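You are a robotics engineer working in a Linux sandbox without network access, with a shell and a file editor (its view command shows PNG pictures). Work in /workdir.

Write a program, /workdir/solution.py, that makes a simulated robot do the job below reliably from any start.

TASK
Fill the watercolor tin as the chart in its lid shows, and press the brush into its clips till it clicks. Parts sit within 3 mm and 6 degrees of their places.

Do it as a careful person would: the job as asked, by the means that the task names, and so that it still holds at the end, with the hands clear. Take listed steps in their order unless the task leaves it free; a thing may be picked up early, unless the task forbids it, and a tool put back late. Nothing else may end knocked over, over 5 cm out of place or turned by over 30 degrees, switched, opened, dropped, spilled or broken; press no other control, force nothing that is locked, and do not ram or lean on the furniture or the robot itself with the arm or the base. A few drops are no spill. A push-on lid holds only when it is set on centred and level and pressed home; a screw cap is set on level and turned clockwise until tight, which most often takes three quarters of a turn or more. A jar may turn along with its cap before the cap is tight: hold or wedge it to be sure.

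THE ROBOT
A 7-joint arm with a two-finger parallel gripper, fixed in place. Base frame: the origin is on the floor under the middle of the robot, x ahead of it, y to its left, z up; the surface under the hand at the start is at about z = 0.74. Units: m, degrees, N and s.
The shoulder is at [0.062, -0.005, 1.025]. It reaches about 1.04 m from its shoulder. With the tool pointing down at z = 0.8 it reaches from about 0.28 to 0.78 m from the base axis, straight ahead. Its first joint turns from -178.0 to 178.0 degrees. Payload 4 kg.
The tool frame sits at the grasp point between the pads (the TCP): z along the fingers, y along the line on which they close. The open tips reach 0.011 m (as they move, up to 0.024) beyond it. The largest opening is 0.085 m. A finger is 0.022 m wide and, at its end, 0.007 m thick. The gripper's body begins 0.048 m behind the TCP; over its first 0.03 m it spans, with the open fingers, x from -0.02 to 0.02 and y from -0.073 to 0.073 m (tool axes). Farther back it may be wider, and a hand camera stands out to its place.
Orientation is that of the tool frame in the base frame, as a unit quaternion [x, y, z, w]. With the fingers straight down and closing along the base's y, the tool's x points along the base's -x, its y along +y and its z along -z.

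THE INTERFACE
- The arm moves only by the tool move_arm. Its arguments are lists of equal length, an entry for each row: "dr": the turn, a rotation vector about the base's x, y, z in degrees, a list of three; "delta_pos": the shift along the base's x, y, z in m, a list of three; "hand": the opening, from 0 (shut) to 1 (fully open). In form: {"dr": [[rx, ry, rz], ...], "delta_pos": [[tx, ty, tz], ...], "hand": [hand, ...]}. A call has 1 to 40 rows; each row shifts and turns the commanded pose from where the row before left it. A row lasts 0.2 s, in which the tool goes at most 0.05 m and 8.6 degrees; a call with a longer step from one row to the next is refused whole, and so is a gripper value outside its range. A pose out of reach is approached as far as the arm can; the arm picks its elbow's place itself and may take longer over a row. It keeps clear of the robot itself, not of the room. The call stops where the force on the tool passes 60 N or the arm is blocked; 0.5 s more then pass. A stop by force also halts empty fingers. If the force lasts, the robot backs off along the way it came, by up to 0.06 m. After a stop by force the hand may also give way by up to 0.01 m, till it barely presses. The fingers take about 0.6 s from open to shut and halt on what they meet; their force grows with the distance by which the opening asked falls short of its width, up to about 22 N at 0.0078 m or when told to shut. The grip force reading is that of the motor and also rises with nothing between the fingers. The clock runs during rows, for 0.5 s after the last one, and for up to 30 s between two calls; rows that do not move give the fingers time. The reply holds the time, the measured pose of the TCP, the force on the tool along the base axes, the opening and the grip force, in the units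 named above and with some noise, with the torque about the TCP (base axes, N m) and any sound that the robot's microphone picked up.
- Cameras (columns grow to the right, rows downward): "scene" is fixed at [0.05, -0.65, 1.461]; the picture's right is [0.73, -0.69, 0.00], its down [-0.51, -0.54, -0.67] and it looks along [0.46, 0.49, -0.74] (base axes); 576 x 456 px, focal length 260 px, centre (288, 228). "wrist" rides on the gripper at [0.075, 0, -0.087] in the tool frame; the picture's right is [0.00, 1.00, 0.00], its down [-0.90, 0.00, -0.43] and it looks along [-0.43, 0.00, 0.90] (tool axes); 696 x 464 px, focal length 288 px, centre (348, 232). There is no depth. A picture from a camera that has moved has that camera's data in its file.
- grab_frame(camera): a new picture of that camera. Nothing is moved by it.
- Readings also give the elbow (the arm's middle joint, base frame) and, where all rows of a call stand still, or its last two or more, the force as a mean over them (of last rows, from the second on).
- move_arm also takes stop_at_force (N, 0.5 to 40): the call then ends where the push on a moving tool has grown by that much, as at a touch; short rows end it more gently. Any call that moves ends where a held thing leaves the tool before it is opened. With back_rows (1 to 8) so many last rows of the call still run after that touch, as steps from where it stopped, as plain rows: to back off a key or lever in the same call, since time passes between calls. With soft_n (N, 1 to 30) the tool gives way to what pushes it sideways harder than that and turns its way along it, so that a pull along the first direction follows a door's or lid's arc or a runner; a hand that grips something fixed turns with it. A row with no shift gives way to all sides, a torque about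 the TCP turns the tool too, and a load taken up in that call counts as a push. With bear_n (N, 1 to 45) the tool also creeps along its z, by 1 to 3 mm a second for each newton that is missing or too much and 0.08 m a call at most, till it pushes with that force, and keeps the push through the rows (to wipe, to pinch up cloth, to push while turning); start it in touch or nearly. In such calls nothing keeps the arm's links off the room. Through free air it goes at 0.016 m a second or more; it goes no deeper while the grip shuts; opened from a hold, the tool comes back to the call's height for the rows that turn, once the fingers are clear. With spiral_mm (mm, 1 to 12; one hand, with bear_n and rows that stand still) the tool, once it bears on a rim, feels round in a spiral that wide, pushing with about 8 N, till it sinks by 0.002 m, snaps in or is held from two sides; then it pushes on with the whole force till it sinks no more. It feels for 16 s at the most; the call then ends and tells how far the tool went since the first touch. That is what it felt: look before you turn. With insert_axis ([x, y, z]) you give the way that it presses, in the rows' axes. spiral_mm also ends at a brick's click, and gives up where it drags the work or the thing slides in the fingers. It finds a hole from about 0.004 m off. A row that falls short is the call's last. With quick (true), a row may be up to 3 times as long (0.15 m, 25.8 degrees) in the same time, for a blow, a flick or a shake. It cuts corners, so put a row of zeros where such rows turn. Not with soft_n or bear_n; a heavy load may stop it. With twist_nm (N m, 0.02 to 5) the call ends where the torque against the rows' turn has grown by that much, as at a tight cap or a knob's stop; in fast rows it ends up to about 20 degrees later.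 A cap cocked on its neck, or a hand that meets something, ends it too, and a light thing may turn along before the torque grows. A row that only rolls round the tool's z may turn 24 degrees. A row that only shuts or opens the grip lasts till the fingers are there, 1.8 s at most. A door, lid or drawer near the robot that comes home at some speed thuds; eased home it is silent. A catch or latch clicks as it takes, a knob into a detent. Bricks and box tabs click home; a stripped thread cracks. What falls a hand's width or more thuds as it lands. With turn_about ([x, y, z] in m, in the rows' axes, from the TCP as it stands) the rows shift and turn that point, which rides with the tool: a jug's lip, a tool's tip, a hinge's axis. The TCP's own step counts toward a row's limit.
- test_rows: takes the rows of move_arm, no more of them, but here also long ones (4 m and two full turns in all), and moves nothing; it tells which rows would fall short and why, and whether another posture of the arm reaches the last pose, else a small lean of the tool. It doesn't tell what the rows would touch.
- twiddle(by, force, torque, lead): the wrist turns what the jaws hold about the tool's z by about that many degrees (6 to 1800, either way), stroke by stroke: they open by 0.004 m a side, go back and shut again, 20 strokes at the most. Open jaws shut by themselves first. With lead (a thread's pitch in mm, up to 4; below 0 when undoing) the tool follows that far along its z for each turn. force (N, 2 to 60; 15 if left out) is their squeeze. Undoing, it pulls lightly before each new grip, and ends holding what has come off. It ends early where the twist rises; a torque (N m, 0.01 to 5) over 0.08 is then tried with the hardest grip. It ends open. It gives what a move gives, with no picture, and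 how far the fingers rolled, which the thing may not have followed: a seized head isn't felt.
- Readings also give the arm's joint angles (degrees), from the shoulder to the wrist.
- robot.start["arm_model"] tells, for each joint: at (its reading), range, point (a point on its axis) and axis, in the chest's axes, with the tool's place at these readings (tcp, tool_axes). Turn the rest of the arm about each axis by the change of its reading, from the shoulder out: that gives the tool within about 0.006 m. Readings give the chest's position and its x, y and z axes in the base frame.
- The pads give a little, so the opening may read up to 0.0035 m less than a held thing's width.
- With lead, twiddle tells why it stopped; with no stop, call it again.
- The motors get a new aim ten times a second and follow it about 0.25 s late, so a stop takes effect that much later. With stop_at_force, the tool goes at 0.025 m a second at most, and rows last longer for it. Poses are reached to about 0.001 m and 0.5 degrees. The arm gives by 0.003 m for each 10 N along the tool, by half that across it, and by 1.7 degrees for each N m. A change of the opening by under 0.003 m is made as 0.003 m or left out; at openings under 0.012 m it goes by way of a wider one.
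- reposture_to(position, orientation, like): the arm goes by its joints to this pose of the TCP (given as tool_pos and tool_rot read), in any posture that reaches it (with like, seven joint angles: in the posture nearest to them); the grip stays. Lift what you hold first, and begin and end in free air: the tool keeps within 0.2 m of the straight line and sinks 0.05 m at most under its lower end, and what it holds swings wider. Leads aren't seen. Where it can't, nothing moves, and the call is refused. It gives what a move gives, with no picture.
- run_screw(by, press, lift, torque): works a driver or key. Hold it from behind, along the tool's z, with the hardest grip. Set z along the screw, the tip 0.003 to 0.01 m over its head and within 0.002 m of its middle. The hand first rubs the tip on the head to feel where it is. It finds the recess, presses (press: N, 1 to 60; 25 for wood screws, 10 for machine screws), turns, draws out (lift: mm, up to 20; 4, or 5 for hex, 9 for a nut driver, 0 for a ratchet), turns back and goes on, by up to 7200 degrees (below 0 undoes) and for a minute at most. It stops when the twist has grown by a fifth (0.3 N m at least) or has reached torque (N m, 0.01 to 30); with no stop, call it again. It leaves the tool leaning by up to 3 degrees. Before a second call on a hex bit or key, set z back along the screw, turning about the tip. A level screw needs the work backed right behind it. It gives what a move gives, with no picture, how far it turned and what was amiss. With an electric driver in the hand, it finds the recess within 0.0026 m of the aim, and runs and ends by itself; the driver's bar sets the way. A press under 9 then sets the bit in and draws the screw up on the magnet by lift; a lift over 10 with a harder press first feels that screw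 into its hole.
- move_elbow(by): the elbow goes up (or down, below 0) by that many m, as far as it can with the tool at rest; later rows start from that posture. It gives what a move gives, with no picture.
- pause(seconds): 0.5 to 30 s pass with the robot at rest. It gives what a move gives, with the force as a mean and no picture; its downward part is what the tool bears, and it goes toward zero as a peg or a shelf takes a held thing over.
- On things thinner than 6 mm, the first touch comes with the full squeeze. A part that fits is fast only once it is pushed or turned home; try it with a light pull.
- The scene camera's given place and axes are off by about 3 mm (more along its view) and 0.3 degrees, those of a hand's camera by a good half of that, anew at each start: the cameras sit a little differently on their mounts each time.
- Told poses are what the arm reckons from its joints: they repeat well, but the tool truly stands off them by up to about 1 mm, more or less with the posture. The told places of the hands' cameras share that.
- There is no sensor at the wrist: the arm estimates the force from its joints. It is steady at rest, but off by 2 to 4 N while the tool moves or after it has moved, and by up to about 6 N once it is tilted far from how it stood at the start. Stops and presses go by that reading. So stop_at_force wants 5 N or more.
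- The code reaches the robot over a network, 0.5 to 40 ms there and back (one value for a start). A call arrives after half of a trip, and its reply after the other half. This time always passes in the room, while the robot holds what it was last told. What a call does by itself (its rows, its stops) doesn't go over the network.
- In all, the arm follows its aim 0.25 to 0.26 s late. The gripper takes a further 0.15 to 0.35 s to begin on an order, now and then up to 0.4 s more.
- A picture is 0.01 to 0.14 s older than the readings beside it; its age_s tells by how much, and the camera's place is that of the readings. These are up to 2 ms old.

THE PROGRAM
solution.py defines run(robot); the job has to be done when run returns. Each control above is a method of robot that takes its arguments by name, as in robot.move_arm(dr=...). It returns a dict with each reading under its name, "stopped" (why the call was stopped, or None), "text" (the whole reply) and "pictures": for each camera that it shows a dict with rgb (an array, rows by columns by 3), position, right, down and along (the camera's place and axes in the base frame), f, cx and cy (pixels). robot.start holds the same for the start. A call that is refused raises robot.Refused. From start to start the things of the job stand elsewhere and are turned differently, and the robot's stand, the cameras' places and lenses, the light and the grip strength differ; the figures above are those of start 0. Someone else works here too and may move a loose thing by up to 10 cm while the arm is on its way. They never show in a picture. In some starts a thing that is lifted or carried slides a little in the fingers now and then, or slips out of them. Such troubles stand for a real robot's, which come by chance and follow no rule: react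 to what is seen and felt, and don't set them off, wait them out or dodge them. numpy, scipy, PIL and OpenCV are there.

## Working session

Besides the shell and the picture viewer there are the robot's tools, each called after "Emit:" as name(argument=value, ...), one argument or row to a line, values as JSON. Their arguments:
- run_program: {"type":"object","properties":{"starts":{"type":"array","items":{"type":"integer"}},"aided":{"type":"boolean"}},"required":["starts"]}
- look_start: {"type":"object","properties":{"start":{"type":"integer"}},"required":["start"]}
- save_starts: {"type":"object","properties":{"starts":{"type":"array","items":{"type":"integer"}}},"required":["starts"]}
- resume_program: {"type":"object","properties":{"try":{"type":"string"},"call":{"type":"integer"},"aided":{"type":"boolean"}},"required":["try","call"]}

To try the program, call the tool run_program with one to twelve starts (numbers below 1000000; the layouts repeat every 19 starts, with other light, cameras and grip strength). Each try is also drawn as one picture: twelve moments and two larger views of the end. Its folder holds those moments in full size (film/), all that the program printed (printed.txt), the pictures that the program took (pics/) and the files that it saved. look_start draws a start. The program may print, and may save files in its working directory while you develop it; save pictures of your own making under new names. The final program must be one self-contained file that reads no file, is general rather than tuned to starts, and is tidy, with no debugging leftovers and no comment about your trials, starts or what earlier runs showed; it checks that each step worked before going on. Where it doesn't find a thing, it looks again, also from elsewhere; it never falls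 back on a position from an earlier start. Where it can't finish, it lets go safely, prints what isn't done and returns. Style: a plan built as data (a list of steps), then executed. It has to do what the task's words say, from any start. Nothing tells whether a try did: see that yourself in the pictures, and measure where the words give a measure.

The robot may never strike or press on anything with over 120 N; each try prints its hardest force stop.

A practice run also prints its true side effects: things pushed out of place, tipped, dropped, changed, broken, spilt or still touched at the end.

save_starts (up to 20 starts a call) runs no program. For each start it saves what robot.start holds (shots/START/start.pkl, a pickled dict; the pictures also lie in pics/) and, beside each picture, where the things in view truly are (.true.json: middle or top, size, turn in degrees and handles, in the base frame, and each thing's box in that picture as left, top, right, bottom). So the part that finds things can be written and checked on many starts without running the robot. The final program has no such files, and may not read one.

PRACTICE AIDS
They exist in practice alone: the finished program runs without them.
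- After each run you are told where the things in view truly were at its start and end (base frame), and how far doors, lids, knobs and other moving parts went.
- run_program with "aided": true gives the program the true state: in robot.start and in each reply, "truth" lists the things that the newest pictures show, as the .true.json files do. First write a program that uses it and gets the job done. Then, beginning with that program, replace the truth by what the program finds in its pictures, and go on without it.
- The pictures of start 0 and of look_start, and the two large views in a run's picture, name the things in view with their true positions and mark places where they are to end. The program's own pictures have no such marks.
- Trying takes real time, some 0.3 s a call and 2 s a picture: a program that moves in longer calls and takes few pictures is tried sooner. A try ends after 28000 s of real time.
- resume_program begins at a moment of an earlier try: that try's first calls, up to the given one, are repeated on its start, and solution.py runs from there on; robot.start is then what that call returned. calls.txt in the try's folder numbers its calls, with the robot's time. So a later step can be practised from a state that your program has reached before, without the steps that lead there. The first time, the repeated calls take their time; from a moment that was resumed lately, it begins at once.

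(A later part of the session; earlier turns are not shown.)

View /workdir/tmp/a.png

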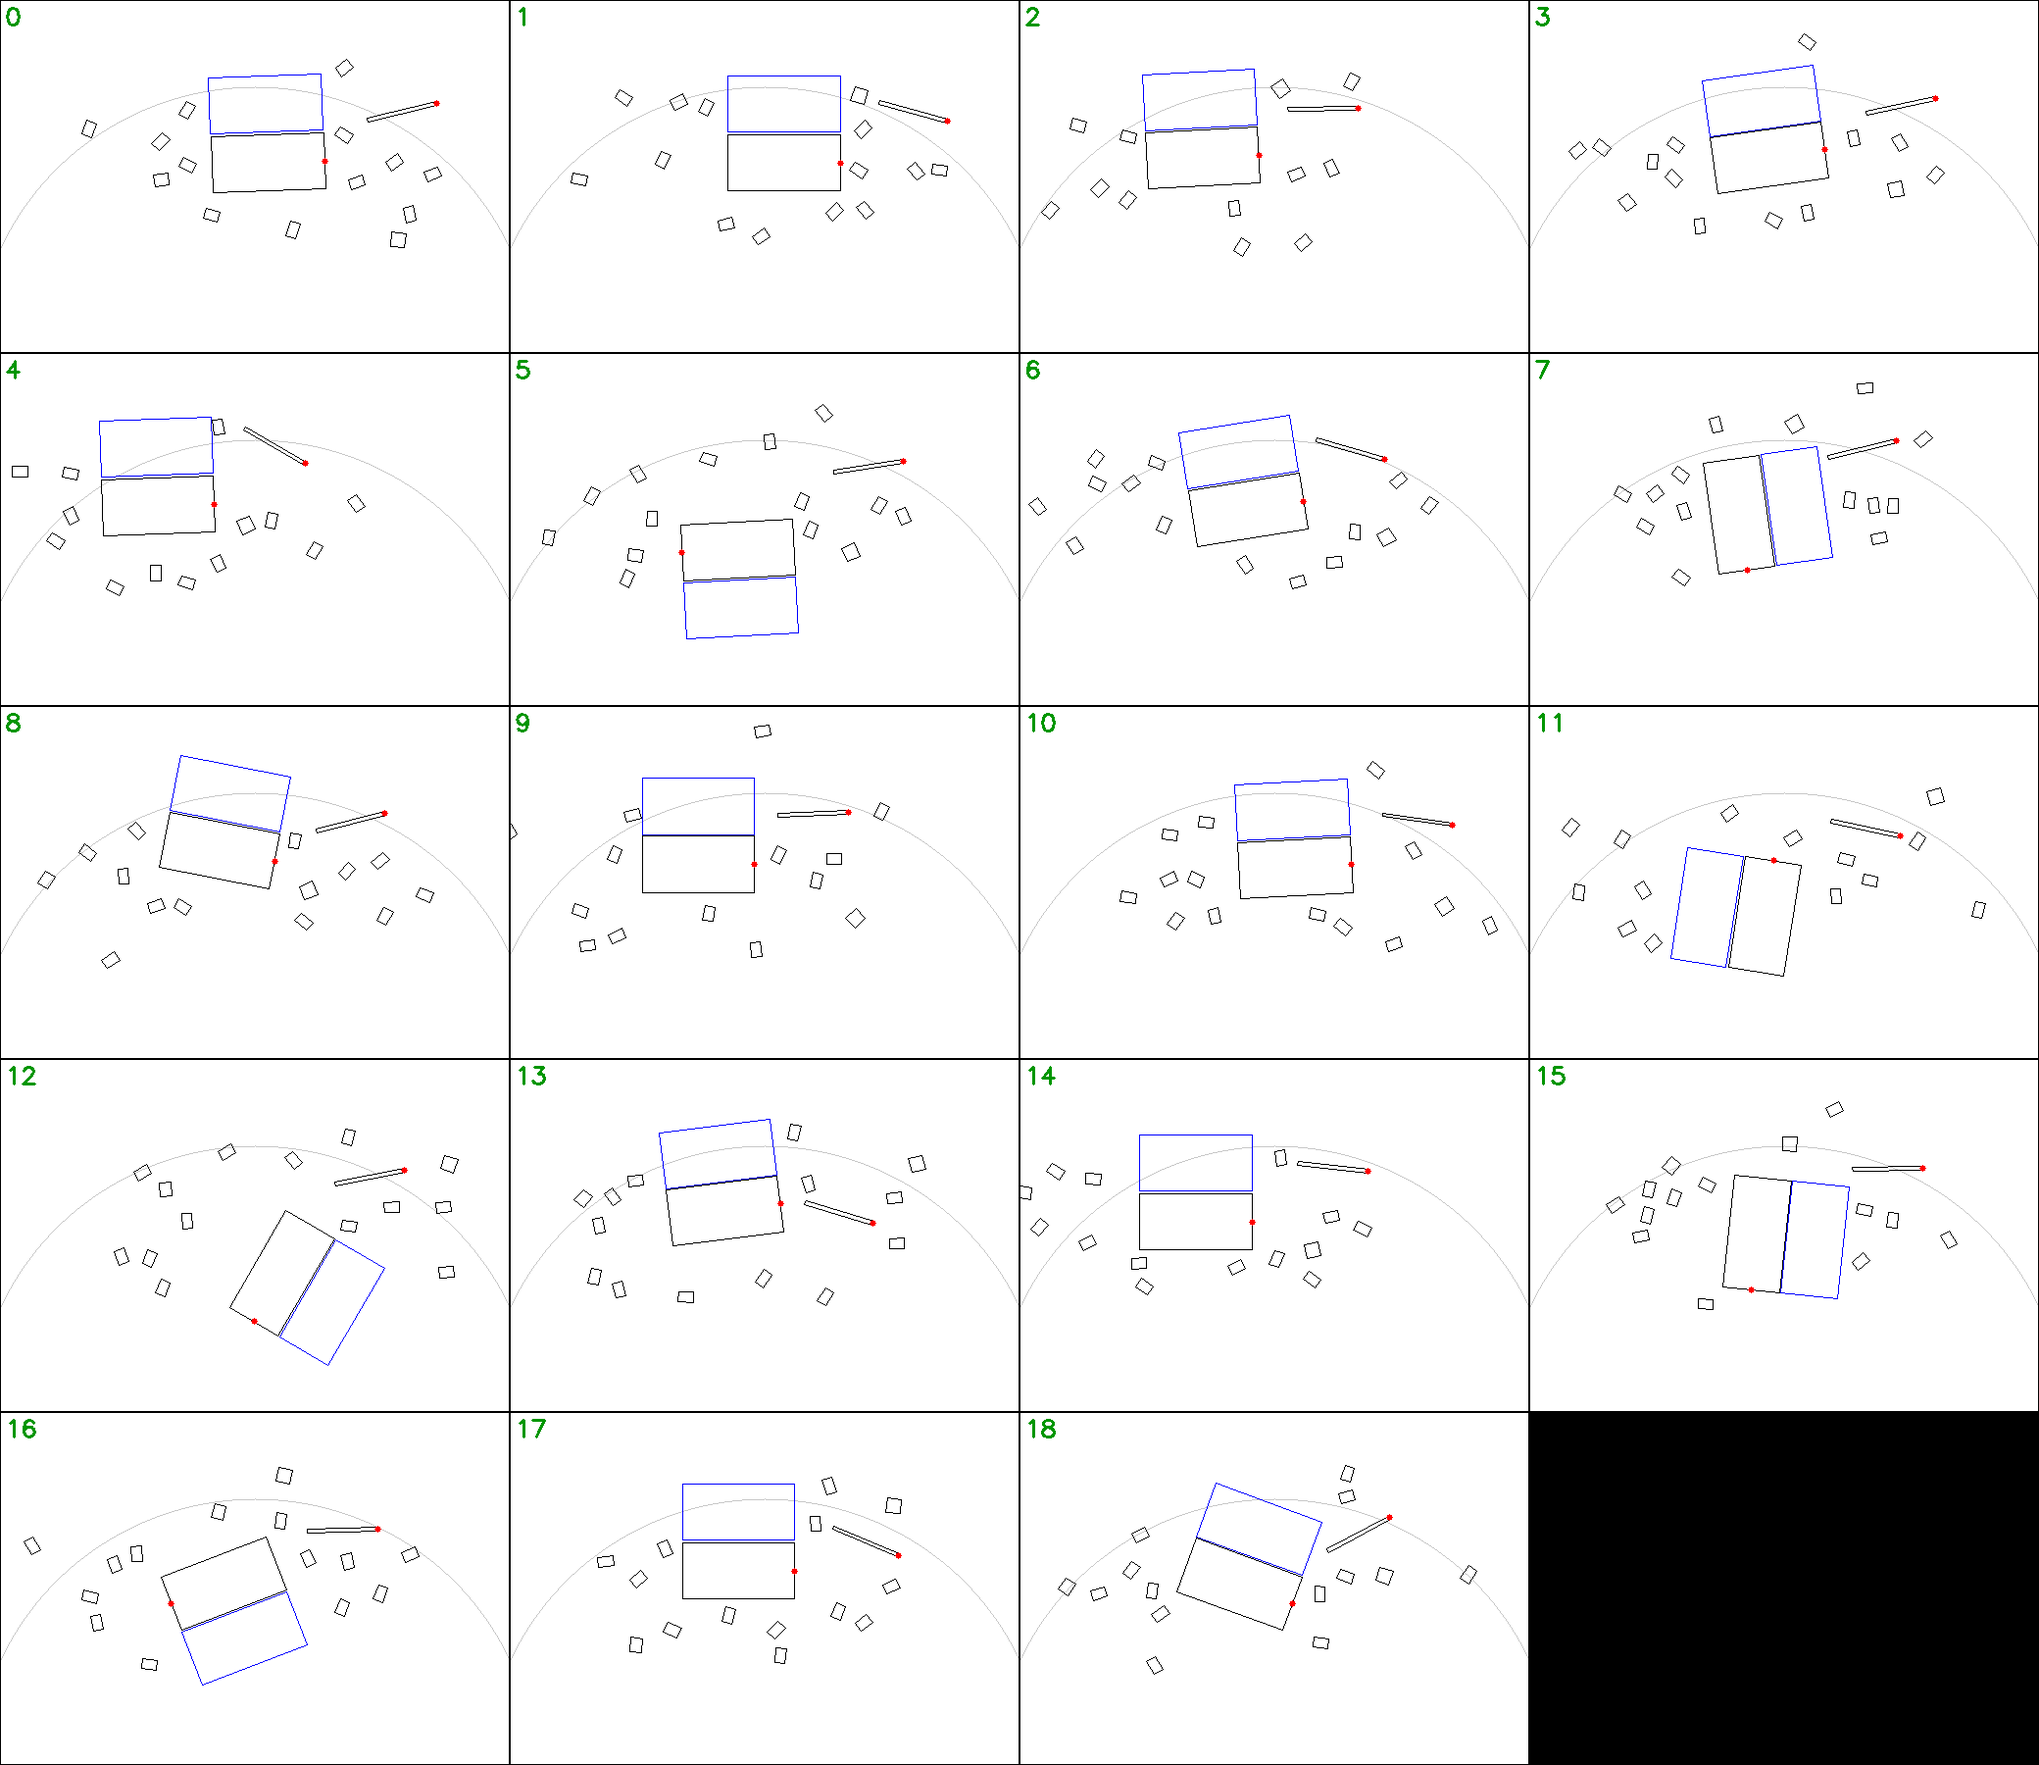

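View /workdir/tmp/b.png

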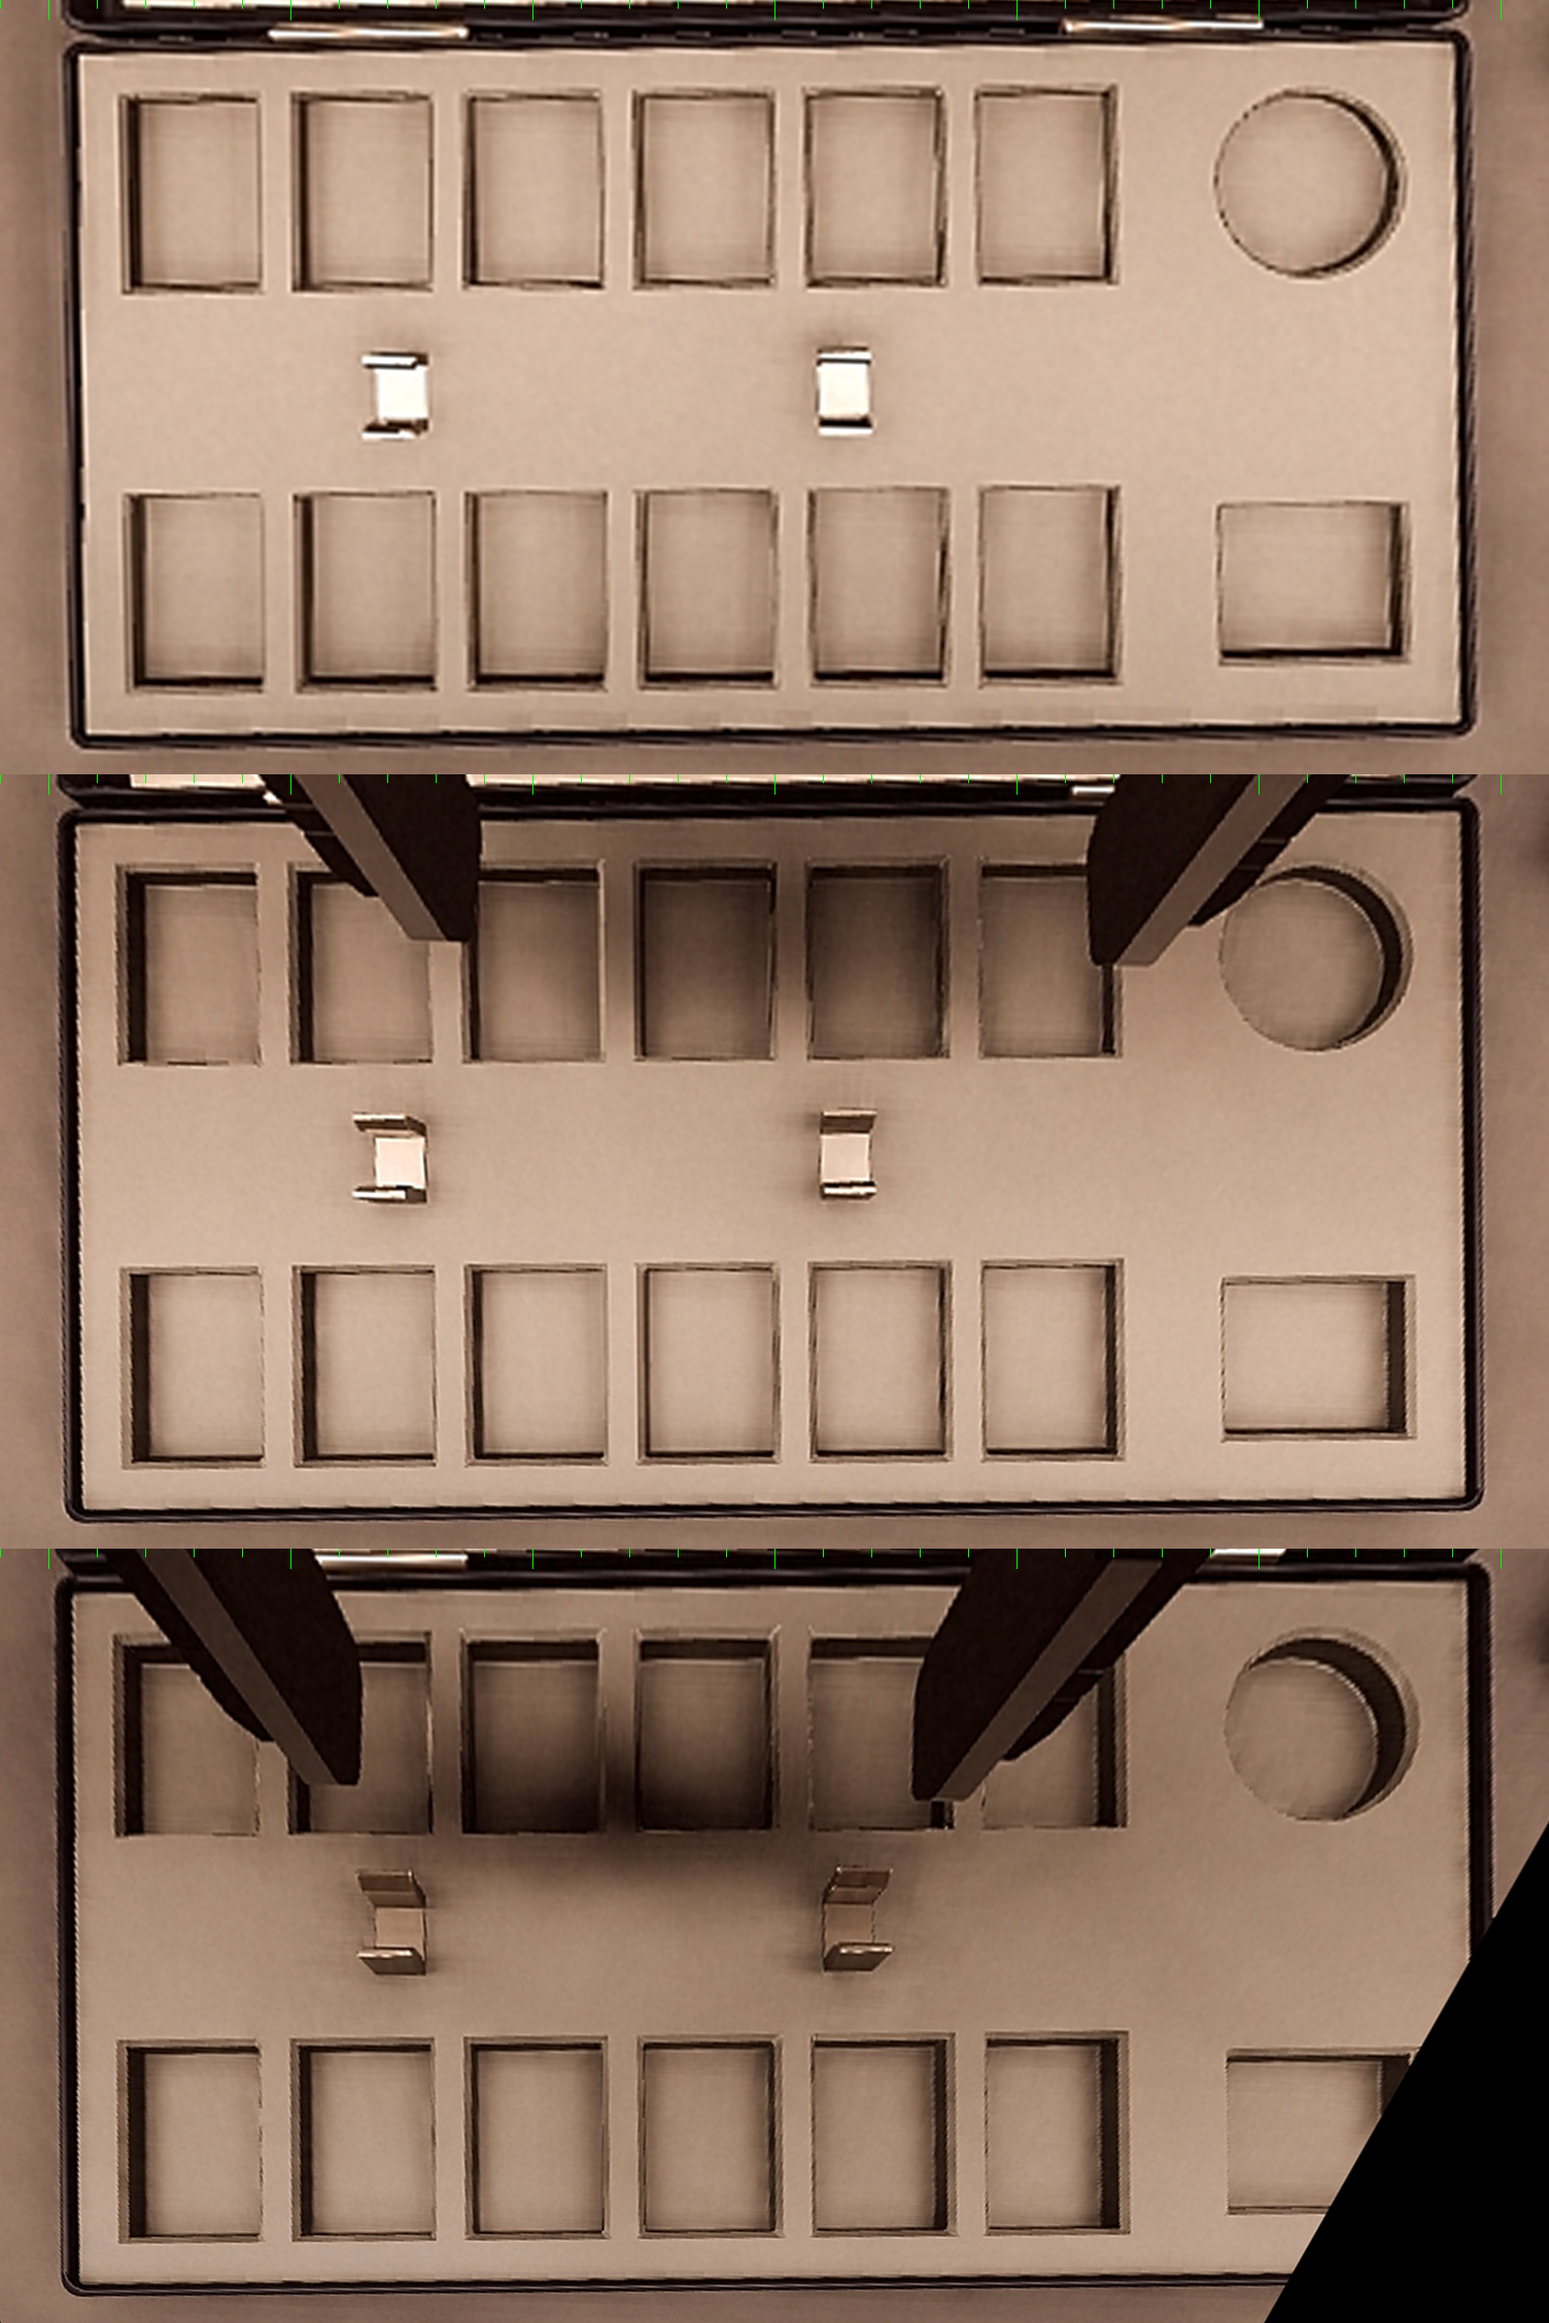

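```bash
cd /workdir; cat > lib1.py <<'E'
import numpy as np, math, pickle
from scipy.spatial.transform import Rotation as Rot
CAM=np.array([0.075,0,-0.087])
def wrap(a): return (a+180)%360-180
def frame(yaw,tilt=0,roll=0):
    # tool x (camera side) toward yaw; tilt>0 swings the fingers toward the camera side
    return Rot.from_euler('ZYX',[yaw,-tilt,180+roll],degrees=True).as_matrix()
def angles(R):
    y,p,r=Rot.from_matrix(R).as_euler('ZYX',degrees=True)
    return y,-p,wrap(r-180)
class Arm:
    def __init__(s,robot):
        s.r=robot; s.last=robot.start; s.hand=min(1,robot.start['finger_gap']/0.085)
        s.upd(robot.start); s.cp=s.p.copy(); s.cR=s.R.copy()
        s.base=np.array([0.06,0,0])
    def upd(s,o):
        s.last=o; s.p=np.array(o['tool_pos']); s.R=Rot.from_quat(o['tool_rot']).as_matrix()
        return o
    def cyl(s,p,R):
        d=p-s.base; az=math.degrees(math.atan2(d[1],d[0])); y,t,r=angles(R)
        return np.array([math.hypot(d[0],d[1]),az,p[2],wrap(y-az),t,r])
    def uncyl(s,c):
        a=math.radians(c[1])
        return s.base+np.array([c[0]*math.cos(a),c[0]*math.sin(a),c[2]]),frame(c[1]+c[3],c[4],c[5])
    def rows(s,poses,**kw):
        for k in range(0,len(poses),40):
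            dr=[];dp=[]
            for p,R in poses[k:k+40]:
                dp.append((p-s.cp).tolist()); dr.append(Rot.from_matrix(R@s.cR.T).as_rotvec(degrees=True).tolist()); s.cp,s.cR=p,R
            o=s.upd(s.r.move_arm(dr=dr,delta_pos=dp,hand=[s.hand]*len(dr),**kw))
        e=s.p-s.cp; er=Rot.from_matrix(s.R@s.cR.T).as_rotvec(degrees=True)
        print('go',np.round(s.cp,4),np.round(s.cyl(s.cp,s.cR)[3:]),'err',np.round(e*1000,1),'rot',np.round(er,2),o['stopped'],o['joint angles'],o['force'],o['finger_gap'],o['t'])
        if o['stopped'] or np.linalg.norm(e)>0.004 or np.linalg.norm(er)>2: s.cp,s.cR=s.p.copy(),s.R.copy(); print(o['text'])
        return o
    def travel(s,p,R,hand=None):
        if hand is not None: s.hand=hand
        a=s.cyl(s.cp,s.cR); b=s.cyl(np.array(p,float),R)
        n=1
        while True:
            P=[s.uncyl(a+(b-a)*k/n) for k in range(n+1)]
            if all(np.linalg.norm(q[0]-w[0])<0.045 and Rot.from_matrix(q[1]@w[1].T).magnitude()<math.radians(8.3) for q,w in zip(P,P[1:])): break
            n+=1
        return s.rows(P[1:])
    def line(s,p,R=None,hand=None,step=0.03,**kw):
        if hand is not None: s.hand=hand
        R=s.cR if R is None else R
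        d=np.array(p)-s.cp; rv=Rot.from_matrix(R@s.cR.T).as_rotvec()
        n=max(1,math.ceil(np.linalg.norm(d)/step),math.ceil(np.linalg.norm(rv)/0.14))
        return s.rows([(s.cp+d*k/n,Rot.from_rotvec(rv*k/n).as_matrix()@s.cR) for k in range(1,n+1)],**kw)
    def cam_at(s,cp,yaw,tilt,roll=0):
        R=frame(yaw,tilt,roll); return s.travel(np.array(cp)-R@CAM,R)
    def pic(s,name,cam='wrist'):
        o=s.r.grab_frame(camera=cam)
        pickle.dump(o,open(f'{name}.pkl','wb'))
        return o
E
cat lib1.py > solution.py; cat >> solution.py <<'E'
def run(robot):
    a=Arm(robot)
    T={t['name']:t for t in robot.start['truth']}
    k=0
    for r,az,tilt in [(0.5,48,5),(0.5,16,5),(0.5,-16,5),(0.5,-48,5),(0.57,-42,35),(0.57,-14,35),(0.57,14,35),(0.57,42,35)]:
        a.cam_at([0.06+r*math.cos(math.radians(az)),r*math.sin(math.radians(az)),1.07],az,tilt); a.pic(f'sv{k}'); k+=1
    t=T['watercolor tin']; c=np.array(t['centre']); y=math.radians(t['yaw']); u=np.array([math.cos(y),math.sin(y),0]); v=np.array([-u[1],u[0],0])
    k=0
    for du,dv,z,yaw,tilt in [(0,0.05,0.99,90,20),(0,0.02,0.93,90,15),(0,0.12,0.92,90,20),(0.06,0,0.90,0,5),(0.13,0.04,0.88,0,0),(0.05,-0.04,0.88,0,0),(-0.1,0.0,0.90,180,5),(-0.15,0.04,0.88,180,0),(-0.08,0.1,0.93,180,10)]:
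        p=c+du*u+dv*v; p[2]=z
        a.cam_at(p,t['yaw']+yaw,tilt); a.pic(f'tin{k}'); k+=1
    b=np.array(T['watercolor brush']['centre'])
    a.line(a.cp+[0,0,0.05])
    az=math.degrees(math.atan2(b[1],b[0]-0.06)); e=np.array([math.cos(math.radians(az)),math.sin(math.radians(az)),0])
    a.cam_at(b-0.02*e+[0,0,0.16],az,30); a.pic('brush0')
    a.cam_at(b-0.09*e+[0,0,0.13],az,45); a.pic('brush1')
    print(robot.start['arm_model'])
E
```

```text
(no output)
```

Emit:
run_program(
  starts=[0,1],
  aided=true,
)

```text
start 0: the program ran to its end; ended at 43 s after 39 calls; force stops 0; side effects: none; picture: runs/004_start0/film.png
truly, at the start (base frame, m): watercolor tin middle [0.585, -0.035, 0.75], turned -88.0 degrees; teal watercolor pan middle [0.414, -0.097, 0.747], turned 72.0 degrees; red watercolor pan middle [0.579, 0.171, 0.747], turned 151.0 degrees; black watercolor pan middle [0.638, 0.24, 0.747], turned -134.0 degrees; yellow watercolor pan middle [0.451, 0.11, 0.747], turned -16.0 degrees; pink watercolor pan middle [0.671, 0.422, 0.747], turned -110.0 degrees; brown watercolor pan middle [0.718, 0.172, 0.747], turned -120.0 degrees; green watercolor pan middle [0.556, -0.454, 0.747], turned 20.0 degrees; white watercolor pan middle [0.535, -0.26, 0.747], turned 19.0 degrees; purple watercolor pan middle [0.454, -0.395, 0.747], turned -76.0 degrees; orange watercolor pan middle [0.827, -0.228, 0.747], turned -141.0 degrees; grey watercolor pan middle [0.656, -0.228, 0.747], turned -32.0 degrees; blue watercolor pan middle [0.586, -0.356, 0.747], turned 36.0 degrees; small mixing cup middle [0.388, -0.366, 0.749], turned -96.0 degrees; yellow lifting sponge middle [0.542, 0.238, 0.749], turned 97.0 degrees; watercolor brush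 middle [0.715, -0.376, 0.754], turned -77.0 degrees
truly, at the end (base frame, m): watercolor tin middle [0.585, -0.035, 0.75], turned -88.0 degrees; teal watercolor pan middle [0.414, -0.097, 0.747], turned 72.0 degrees; red watercolor pan middle [0.579, 0.171, 0.747], turned 151.0 degrees; black watercolor pan middle [0.638, 0.24, 0.747], turned -134.0 degrees; yellow watercolor pan middle [0.451, 0.11, 0.747], turned -16.0 degrees; green watercolor pan middle [0.556, -0.454, 0.747], turned 20.0 degrees; white watercolor pan middle [0.535, -0.26, 0.747], turned 19.0 degrees; purple watercolor pan middle [0.454, -0.395, 0.747], turned -76.0 degrees; orange watercolor pan middle [0.827, -0.228, 0.747], turned -141.0 degrees; grey watercolor pan middle [0.656, -0.228, 0.747], turned -32.0 degrees; blue watercolor pan middle [0.586, -0.356, 0.747], turned 36.0 degrees; small mixing cup middle [0.388, -0.366, 0.749], turned -96.0 degrees; yellow lifting sponge middle [0.542, 0.238, 0.749], turned 97.0 degrees; watercolor brush middle [0.715, -0.376, 0.754], turned -77.0 degrees; brush rest middle [0.716, -0.376, 0.747], turned -77.0 degrees; watercolor tin lid middle [0.731, -0.029, 0.743], turned to 180.0 degrees (shut 0.0, open 180.0)
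truly, parts that move: watercolor tin lid turns from 0 (shut) to 180 (open) degrees: 180 at the start, 180 to 180 on the way, 180 at the end
 -0.06  0.08] None [5.9, 33.4, 16.1, 111.1, -28.0, 23.9, 33.1] [0.0, 0.4, -0.1] 0.0851 22.6
go [ 0.6642 -0.0322  0.8126] [ 5. 20.  0.] err [-0.8 -1.1  0. ] rot [-0.    0.08 -0.02] None [4.8, 43.1, 14.7, 94.9, -28.9, 25.6, 30.5] [0.0, 0.7, -0.8] 0.0851 24.5
go [ 0.5848 -0.0279  0.8068] [-85.   5.   0.] err [-0.6 -0.6  0.3] rot [ 0.14 -0.06  0.19] None [28.0, 52.5, 50.9, 90.1, -40.9, 57.0, -54.4] [1.1, -0.5, 0.7] 0.0851 28.0
go [ 0.6269 -0.0886  0.793 ] [-79.  -0.   0.] err [ 0.2  0.7 -1.1] rot [-0.09  0.4   0.27] None [14.6, 57.6, 47.2, 77.8, -43.5, 63.6, -49.3] [-0.8, 0.1, 0.4] 0.0851 28.9
go [ 0.5442 -0.0114  0.793 ] [-87.  -0.   0.] err [-0.3 -0.2 -0.1] rot [-0.08 -0.08  0.11] None [27.2, 48.9, 47.2, 99.1, -44.3, 52.3, -49.0] [0.6, -1.0, -0.6] 0.0851 30.1
go [ 0.5839 -0.0022  0.8068] [92.  5.  0.] err [-0.2 -0.7 -1.3] rot [-0.05 -0.18  0.26] None [-5.0, 44.3, -2.6, 88.4, -4.3, 47.7, 98.3] [-0.5, -0.6, -1.2] 0.0851 35.0
go [0.6224 0.0414 0.793 ] [88. -0.  0.] err [ 0.1 -0.3 -0.5] rot [-0.    0.16  0.11] None [4.7, 49.4, 1.2, 79.2, -1.2, 51.6, 89.0] [-0.7, -0.2, 0.2] 0.0851 36.1
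go [ 0.6842 -0.0103  0.8313] [93. 10.  0.] err [-0.2 -0.3 -0.5] rot [ 0.06  0.   -0.13] None [-7.6, 54.9, -3.6, 59.9, -7.7, 66.7, 100.5] [-1.0, -0.1, 0.1] 0.0851 37.2
go [ 0.6842 -0.0103  0.8813] [93. 10.  0.] err [-0.6 -1.2 -0.6] rot [ 0.14 -0.08 -0.14] None [-7.7, 51.9, -3.8, 56.7, -7.3, 72.8, 99.4] [0.1, -0.2, -0.6] 0.0851 38.2
go [ 0.6791 -0.3554  0.8012] [ 0. 30.  0.] err [-0.1 -0.4  0.6] rot [ 0.29 -0.08  0.05] None [-19.8, 52.6, 18.9, 81.9, -41.8, 21.3, 33.5] [-0.4, 0.8, 0.4] 0.0851 41.7
go [ 0.6443 -0.3354  0.7694] [ 0. 45.  0.] err [ 0.5 -0.3  0.7] rot [-0.08 -0.14 -0.02] None [-46.1, 56.5, -24.6, 104.2, -28.3, -27.5, 41.5] [0.1, 0.9, 0.3] 0.0851 43.4
{'at': [18.2, 17.49, -23.11, 98.61, 7.44, 65.41, 136.54], 'range': [[-175.0, 175.0], [-126.0, 126.0], [-175.0, 175.0], [2.0, 145.0], [-175.0, 175.0], [-117.0, 117.0], [-175.0, 175.0]], 'point': [[0.06, 0.0, -0.1284], [0.0617, -0.0051, 0.0], [0.1237, 0.0086, 0.2007], [0.1797, 0.0332, 0.4021], [0.3132, 0.1684, 0.3161], [0.383, 0.2348, 0.272], [0.3828, 0.2349, 0.1046]], 'axis': [[0.0, 0.0, 1.0], [-0.3123, 0.95, 0.0], [-0.2855, -0.0939, -0.9538], [-0.6429, 0.7568, 0.118], [-0.66, -0.6255, 0.4161], [-0.6879, 0.7259, 0.0002], [0.0001, -0.0002, 1.0]], 'slides': [False, False, False, False, False, False, False], 'tcp': [0.3828, 0.2349, -0.0375], 'tool_axes': [[-1.0, -0.0001, 0.0001], [-0.0001, 1.0, 0.0002], [-0.0001, 0.0002, -1.0]]}

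start 1: the program ran to its end; ended at 42 s after 39 calls; force stops 0; side effects: none; picture: runs/004_start1/film.png
truly, at the start (base frame, m): watercolor tin middle [0.585, -0.05, 0.75], turned -90.0 degrees; teal watercolor pan middle [0.428, 0.098, 0.747], turned -166.0 degrees; red watercolor pan middle [0.726, 0.149, 0.747], turned -120.0 degrees; black watercolor pan middle [0.751, 0.359, 0.747], turned 147.0 degrees; yellow watercolor pan middle [0.592, 0.259, 0.747], turned 65.0 degrees; pink watercolor pan middle [0.543, 0.472, 0.747], turned 168.0 degrees; brown watercolor pan middle [0.397, 0.009, 0.747], turned 35.0 degrees; green watercolor pan middle [0.46, -0.179, 0.747], turned 44.0 degrees; white watercolor pan middle [0.566, -0.446, 0.747], turned 173.0 degrees; purple watercolor pan middle [0.464, -0.256, 0.747], turned -50.0 degrees; orange watercolor pan middle [0.67, -0.252, 0.747], turned -136.0 degrees; grey watercolor pan middle [0.566, -0.24, 0.747], turned -33.0 degrees; blue watercolor pan middle [0.563, -0.386, 0.747], turned 130.0 degrees; small mixing cup middle [0.756, -0.242, 0.749], turned -17.0 degrees; yellow lifting sponge middle [0.739, 0.218, 0.749], turned 115.0 degrees; watercolor brush middle [0.715, -0.379, 0.754], turned -105.0 degrees
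truly, at the end (base frame, m): watercolor tin middle [0.585, -0.05, 0.75], turned -90.0 degrees; teal watercolor pan middle [0.428, 0.098, 0.747], turned -166.0 degrees; red watercolor pan middle [0.726, 0.149, 0.747], turned -120.0 degrees; black watercolor pan middle [0.751, 0.359, 0.747], turned 147.0 degrees; yellow watercolor pan middle [0.592, 0.259, 0.747], turned 65.0 degrees; pink watercolor pan middle [0.543, 0.472, 0.747], turned 168.0 degrees; brown watercolor pan middle [0.397, 0.009, 0.747], turned 35.0 degrees; green watercolor pan middle [0.46, -0.179, 0.747], turned 44.0 degrees; white watercolor pan middle [0.566, -0.446, 0.747], turned 173.0 degrees; purple watercolor pan middle [0.464, -0.256, 0.747], turned -50.0 degrees; orange watercolor pan middle [0.67, -0.252, 0.747], turned -136.0 degrees; grey watercolor pan middle [0.566, -0.24, 0.747], turned -33.0 degrees; blue watercolor pan middle [0.563, -0.386, 0.747], turned 130.0 degrees; small mixing cup middle [0.756, -0.242, 0.749], turned -17.0 degrees; yellow lifting sponge middle [0.739, 0.218, 0.749], turned 115.0 degrees; watercolor brush middle [0.715, -0.379, 0.754], turned -105.0 degrees
rot [ 0.23 -0.06  0.03] None [4.7, 33.5, 16.9, 111.0, -29.3, 24.3, 33.9] [2.8, -1.1, 0.0] 0.0852 21.8
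go [ 0.6643 -0.05    0.8126] [ 5. 20.  0.] err [-0.6  0.   0.2] rot [-0.11  0.08 -0.02] None [4.9, 43.4, 17.2, 94.6, -31.6, 26.4, 32.0] [0.8, -0.6, -0.7] 0.0852 23.0
go [ 0.585  -0.0429  0.8068] [-85.   5.   0.] err [0.2 0.1 0.4] rot [-0.19  0.01  0.24] None [27.4, 53.5, 52.9, 89.6, -42.2, 58.1, -54.1] [2.5, -0.4, -1.3] 0.0852 25.8
go [ 0.625 -0.105  0.793] [-79.  -0.   0.] err [-0.5 -0.1 -0.1] rot [-0.    0.32 -0.16] None [13.2, 57.9, 48.1, 77.8, -44.4, 64.1, -49.3] [2.0, -0.7, 0.9] 0.0852 26.9
go [ 0.545 -0.025  0.793] [-87.  -0.   0.] err [-0.8  0.   0.8] rot [-0.   -0.   -0.08] None [26.6, 49.7, 49.3, 98.9, -45.8, 53.7, -48.5] [0.8, -1.6, 0.6] 0.0852 28.0
go [ 0.585  -0.0171  0.8068] [92.  5.  0.] err [-1.1 -0.4 -0.1] rot [-0.05  0.07  0.33] None [-5.2, 44.3, -0.3, 87.9, -6.3, 48.5, 99.4] [2.0, -0.8, -0.2] 0.0852 32.9
go [0.625 0.025 0.793] [87. -0.  0.] err [-0.3 -0.2 -0.6] rot [-0.08  0.24  0.08] None [4.3, 49.5, 3.4, 79.1, -3.2, 51.7, 90.0] [0.9, -1.7, -0.5] 0.0852 33.9
go [ 0.685  -0.0288  0.8313] [93. 10.  0.] err [-0.5  0.4 -0.6] rot [0.22 0.32 0.11] None [-8.2, 55.2, -1.1, 59.2, -9.9, 67.5, 101.7] [1.2, -0.5, -0.3] 0.0852 35.0
go [ 0.685  -0.0288  0.8813] [93. 10.  0.] err [-0.4  0.3  0.4] rot [ 0.07  0.   -0.  ] None [-8.2, 52.0, -1.3, 56.2, -9.4, 73.4, 100.2] [1.6, -0.7, -0.7] 0.0852 35.9
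go [ 0.6791 -0.3582  0.8012] [ 0. 30.  0.] err [-0.8  0.7 -0.5] rot [0.06 0.02 0.33] None [-19.2, 52.8, 20.1, 82.0, -44.0, 21.5, 35.4] [1.3, 0.8, -2.7] 0.0852 40.2
go [ 0.6444 -0.3382  0.7694] [ 0. 45.  0.] err [-0.4  0.6 -0.2] rot [ 0.09  0.18 -0.04] None [-47.4, 57.0, -26.5, 103.8, -31.1, -27.8, 45.3] [1.9, -2.7, -0.9] 0.0852 42.0
{'at': [18.59, 27.33, -21.36, 74.33, 9.82, 79.93, 140.53], 'range': [[-175.0, 175.0], [-126.0, 126.0], [-175.0, 175.0], [2.0, 145.0], [-175.0, 175.0], [-117.0, 117.0], [-175.0, 175.0]], 'point': [[0.06, 0.0, -0.1284], [0.0617, -0.0051, 0.0], [0.1553, 0.0197, 0.1869], [0.243, 0.0554, 0.3749], [0.3977, 0.1908, 0.3401], [0.4782, 0.2573, 0.3219], [0.4786, 0.2576, 0.1544]], 'axis': [[0.0, 0.0, 1.0], [-0.3188, 0.9478, 0.0], [-0.4352, -0.1464, -0.8884], [-0.6036, 0.7796, 0.1672], [-0.7608, -0.6259, 0.1719], [-0.6354, 0.7722, -0.0008], [-0.0029, -0.0013, 1.0]], 'slides': [False, False, False, False, False, False, False], 'tcp': [0.479, 0.2578, 0.0124], 'tool_axes': [[-1.0, 0.0004, -0.0029], [0.0004, 1.0, 0.0013], [0.0029, 0.0013, -1.0]]}
```

```bash
ls /workdir/runs
```

```text
002_start1
003_start0
004_start0
004_start1
```

```bash
cd /workdir; head -12 runs/004_start0/printed.txt | cut -c1-220; cat > tmp/mm.py <<'E'
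import sys,pickle,numpy as np,cv2
from PIL import Image
out=sys.argv[1]; nc=int(sys.argv[2]); ims=[]
for f in sys.argv[3:]:
    im=(pickle.load(open(f,'rb'))['pictures'].popitem()[1]['rgb'] if f.endswith('pkl') else np.array(Image.open(f).convert('RGB'))).copy()
    cv2.putText(im,f.split('/')[-1][:9],(5,20),0,0.6,(0,255,0),2); ims.append(im)
H=max(i.shape[0] for i in ims);W=max(i.shape[1] for i in ims)
ims=[np.pad(i,((0,H-i.shape[0]),(0,W-i.shape[1]),(0,0))) for i in ims]
while len(ims)%nc: ims.append(ims[0]*0)
Image.fromarray(np.vstack([np.hstack(ims[k:k+nc]) for k in range(0,len(ims),nc)])).save(out)
E
python3 tmp/mm.py tmp/a.png 3 runs/004_start0/sv*.pkl runs/004_start0/tin0.pkl;  python3 tmp/mm.py tmp/b.png 2 runs/004_start0/brush*.pkl runs/004_start1/brush*.pkl
```

```text
go [0.3496 0.3217 0.9768] [0. 5. 0.] err [-0.5 -0.1 -0.7] rot [-0.1   0.07 -0.41] None [46.8, 17.4, -1.4, 99.4, 0.6, 58.3, -0.8] [0.7, -1.7, 0.7] 0.0851 3.7
go [0.4761 0.1193 0.9768] [0. 5. 0.] err [-0.1 -0.2 -0.5] rot [-0.23 -0.01 -0.12] None [25.9, 17.2, 13.0, 100.0, -4.5, 58.2, 4.5] [-0.5, 0.2, 0.0] 0.0851 6.2
go [ 0.4761 -0.1193  0.9768] [0. 5. 0.] err [-0.6  0.1 -0.3] rot [ 0.22 -0.13  0.12] None [2.3, 17.8, 24.6, 100.2, -9.3, 58.8, 9.5] [-0.1, 0.0, 0.3] 0.0851 7.9
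go [ 0.3496 -0.3217  0.9768] [0. 5. 0.] err [-0.4 -0.  -1. ] rot [ 0.22  0.   -0.09] None [-20.1, 19.4, 37.9, 100.5, -14.6, 59.9, 14.7] [0.2, 0.6, 0.5] 0.0851 9.8
go [ 0.475  -0.3737  0.9557] [ 0. 35.  0.] err [ 0.3  0.4 -0.4] rot [0.32 0.37 0.15] None [-23.6, 21.3, 24.4, 111.7, -35.6, 16.8, 33.3] [-0.8, 0.1, 0.6] 0.0851 11.2
go [ 0.6019 -0.1351  0.9557] [ 0. 35.  0.] err [-0.3 -1.8 -0.7] rot [-0.04  0.07  0.02] None [-0.8, 20.7, 17.8, 112.0, -28.8, 14.6, 27.4] [-0.2, 0.9, -0.5] 0.0851 13.9
go [0.6019 0.1351 0.9557] [ 0. 35.  0.] err [-0.3 -1.7 -0.7] rot [ 0.06 -0.07 -0.01] None [25.0, 20.5, 14.9, 112.1, -25.2, 14.1, 24.0] [-0.4, -0.1, 0.4] 0.0851 15.9
go [0.475  0.3737 0.9557] [ 0. 35.  0.] err [-0.2 -1.5 -0.8] rot [-0.11  0.03  0.02] None [49.6, 20.4, 10.3, 111.9, -17.7, 13.7, 16.9] [-0.8, 0.6, -0.9] 0.0851 18.1
go [ 0.5943 -0.0347  0.8826] [ 6. 20.  0.] err [-0.4  1.  -0.5] rot [-0.25  0.19  0.05] None [7.4, 29.6, 17.6, 105.5, -24.5, 28.3, 28.6] [0.3, -0.5, -0.6] 0.0851 21.7
go [ 0.5551 -0.036   0.8266] [ 6. 15.  0.] err [-0.2  0.1 -0.9] rot [-0.04 -0.06  0.08] None [5.9, 33.4, 16.1, 111.1, -28.0, 23.9, 33.1] [0.0, 0.4, -0.1] 0.0851 22.6
go [ 0.6642 -0.0322  0.8126] [ 5. 20.  0.] err [-0.8 -1.1  0. ] rot [-0.    0.08 -0.02] None [4.8, 43.1, 14.7, 94.9, -28.9, 25.6, 30.5] [0.0, 0.7, -0.8] 0.0851 24.5
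go [ 0.5848 -0.0279  0.8068] [-85.   5.   0.] err [-0.6 -0.6  0.3] rot [ 0.14 -0.06  0.19] None [28.0, 52.5, 50.9, 90.1, -40.9, 57.0, -54.4] [1.1, -0.5, 0.7] 0.0851 28.0
```

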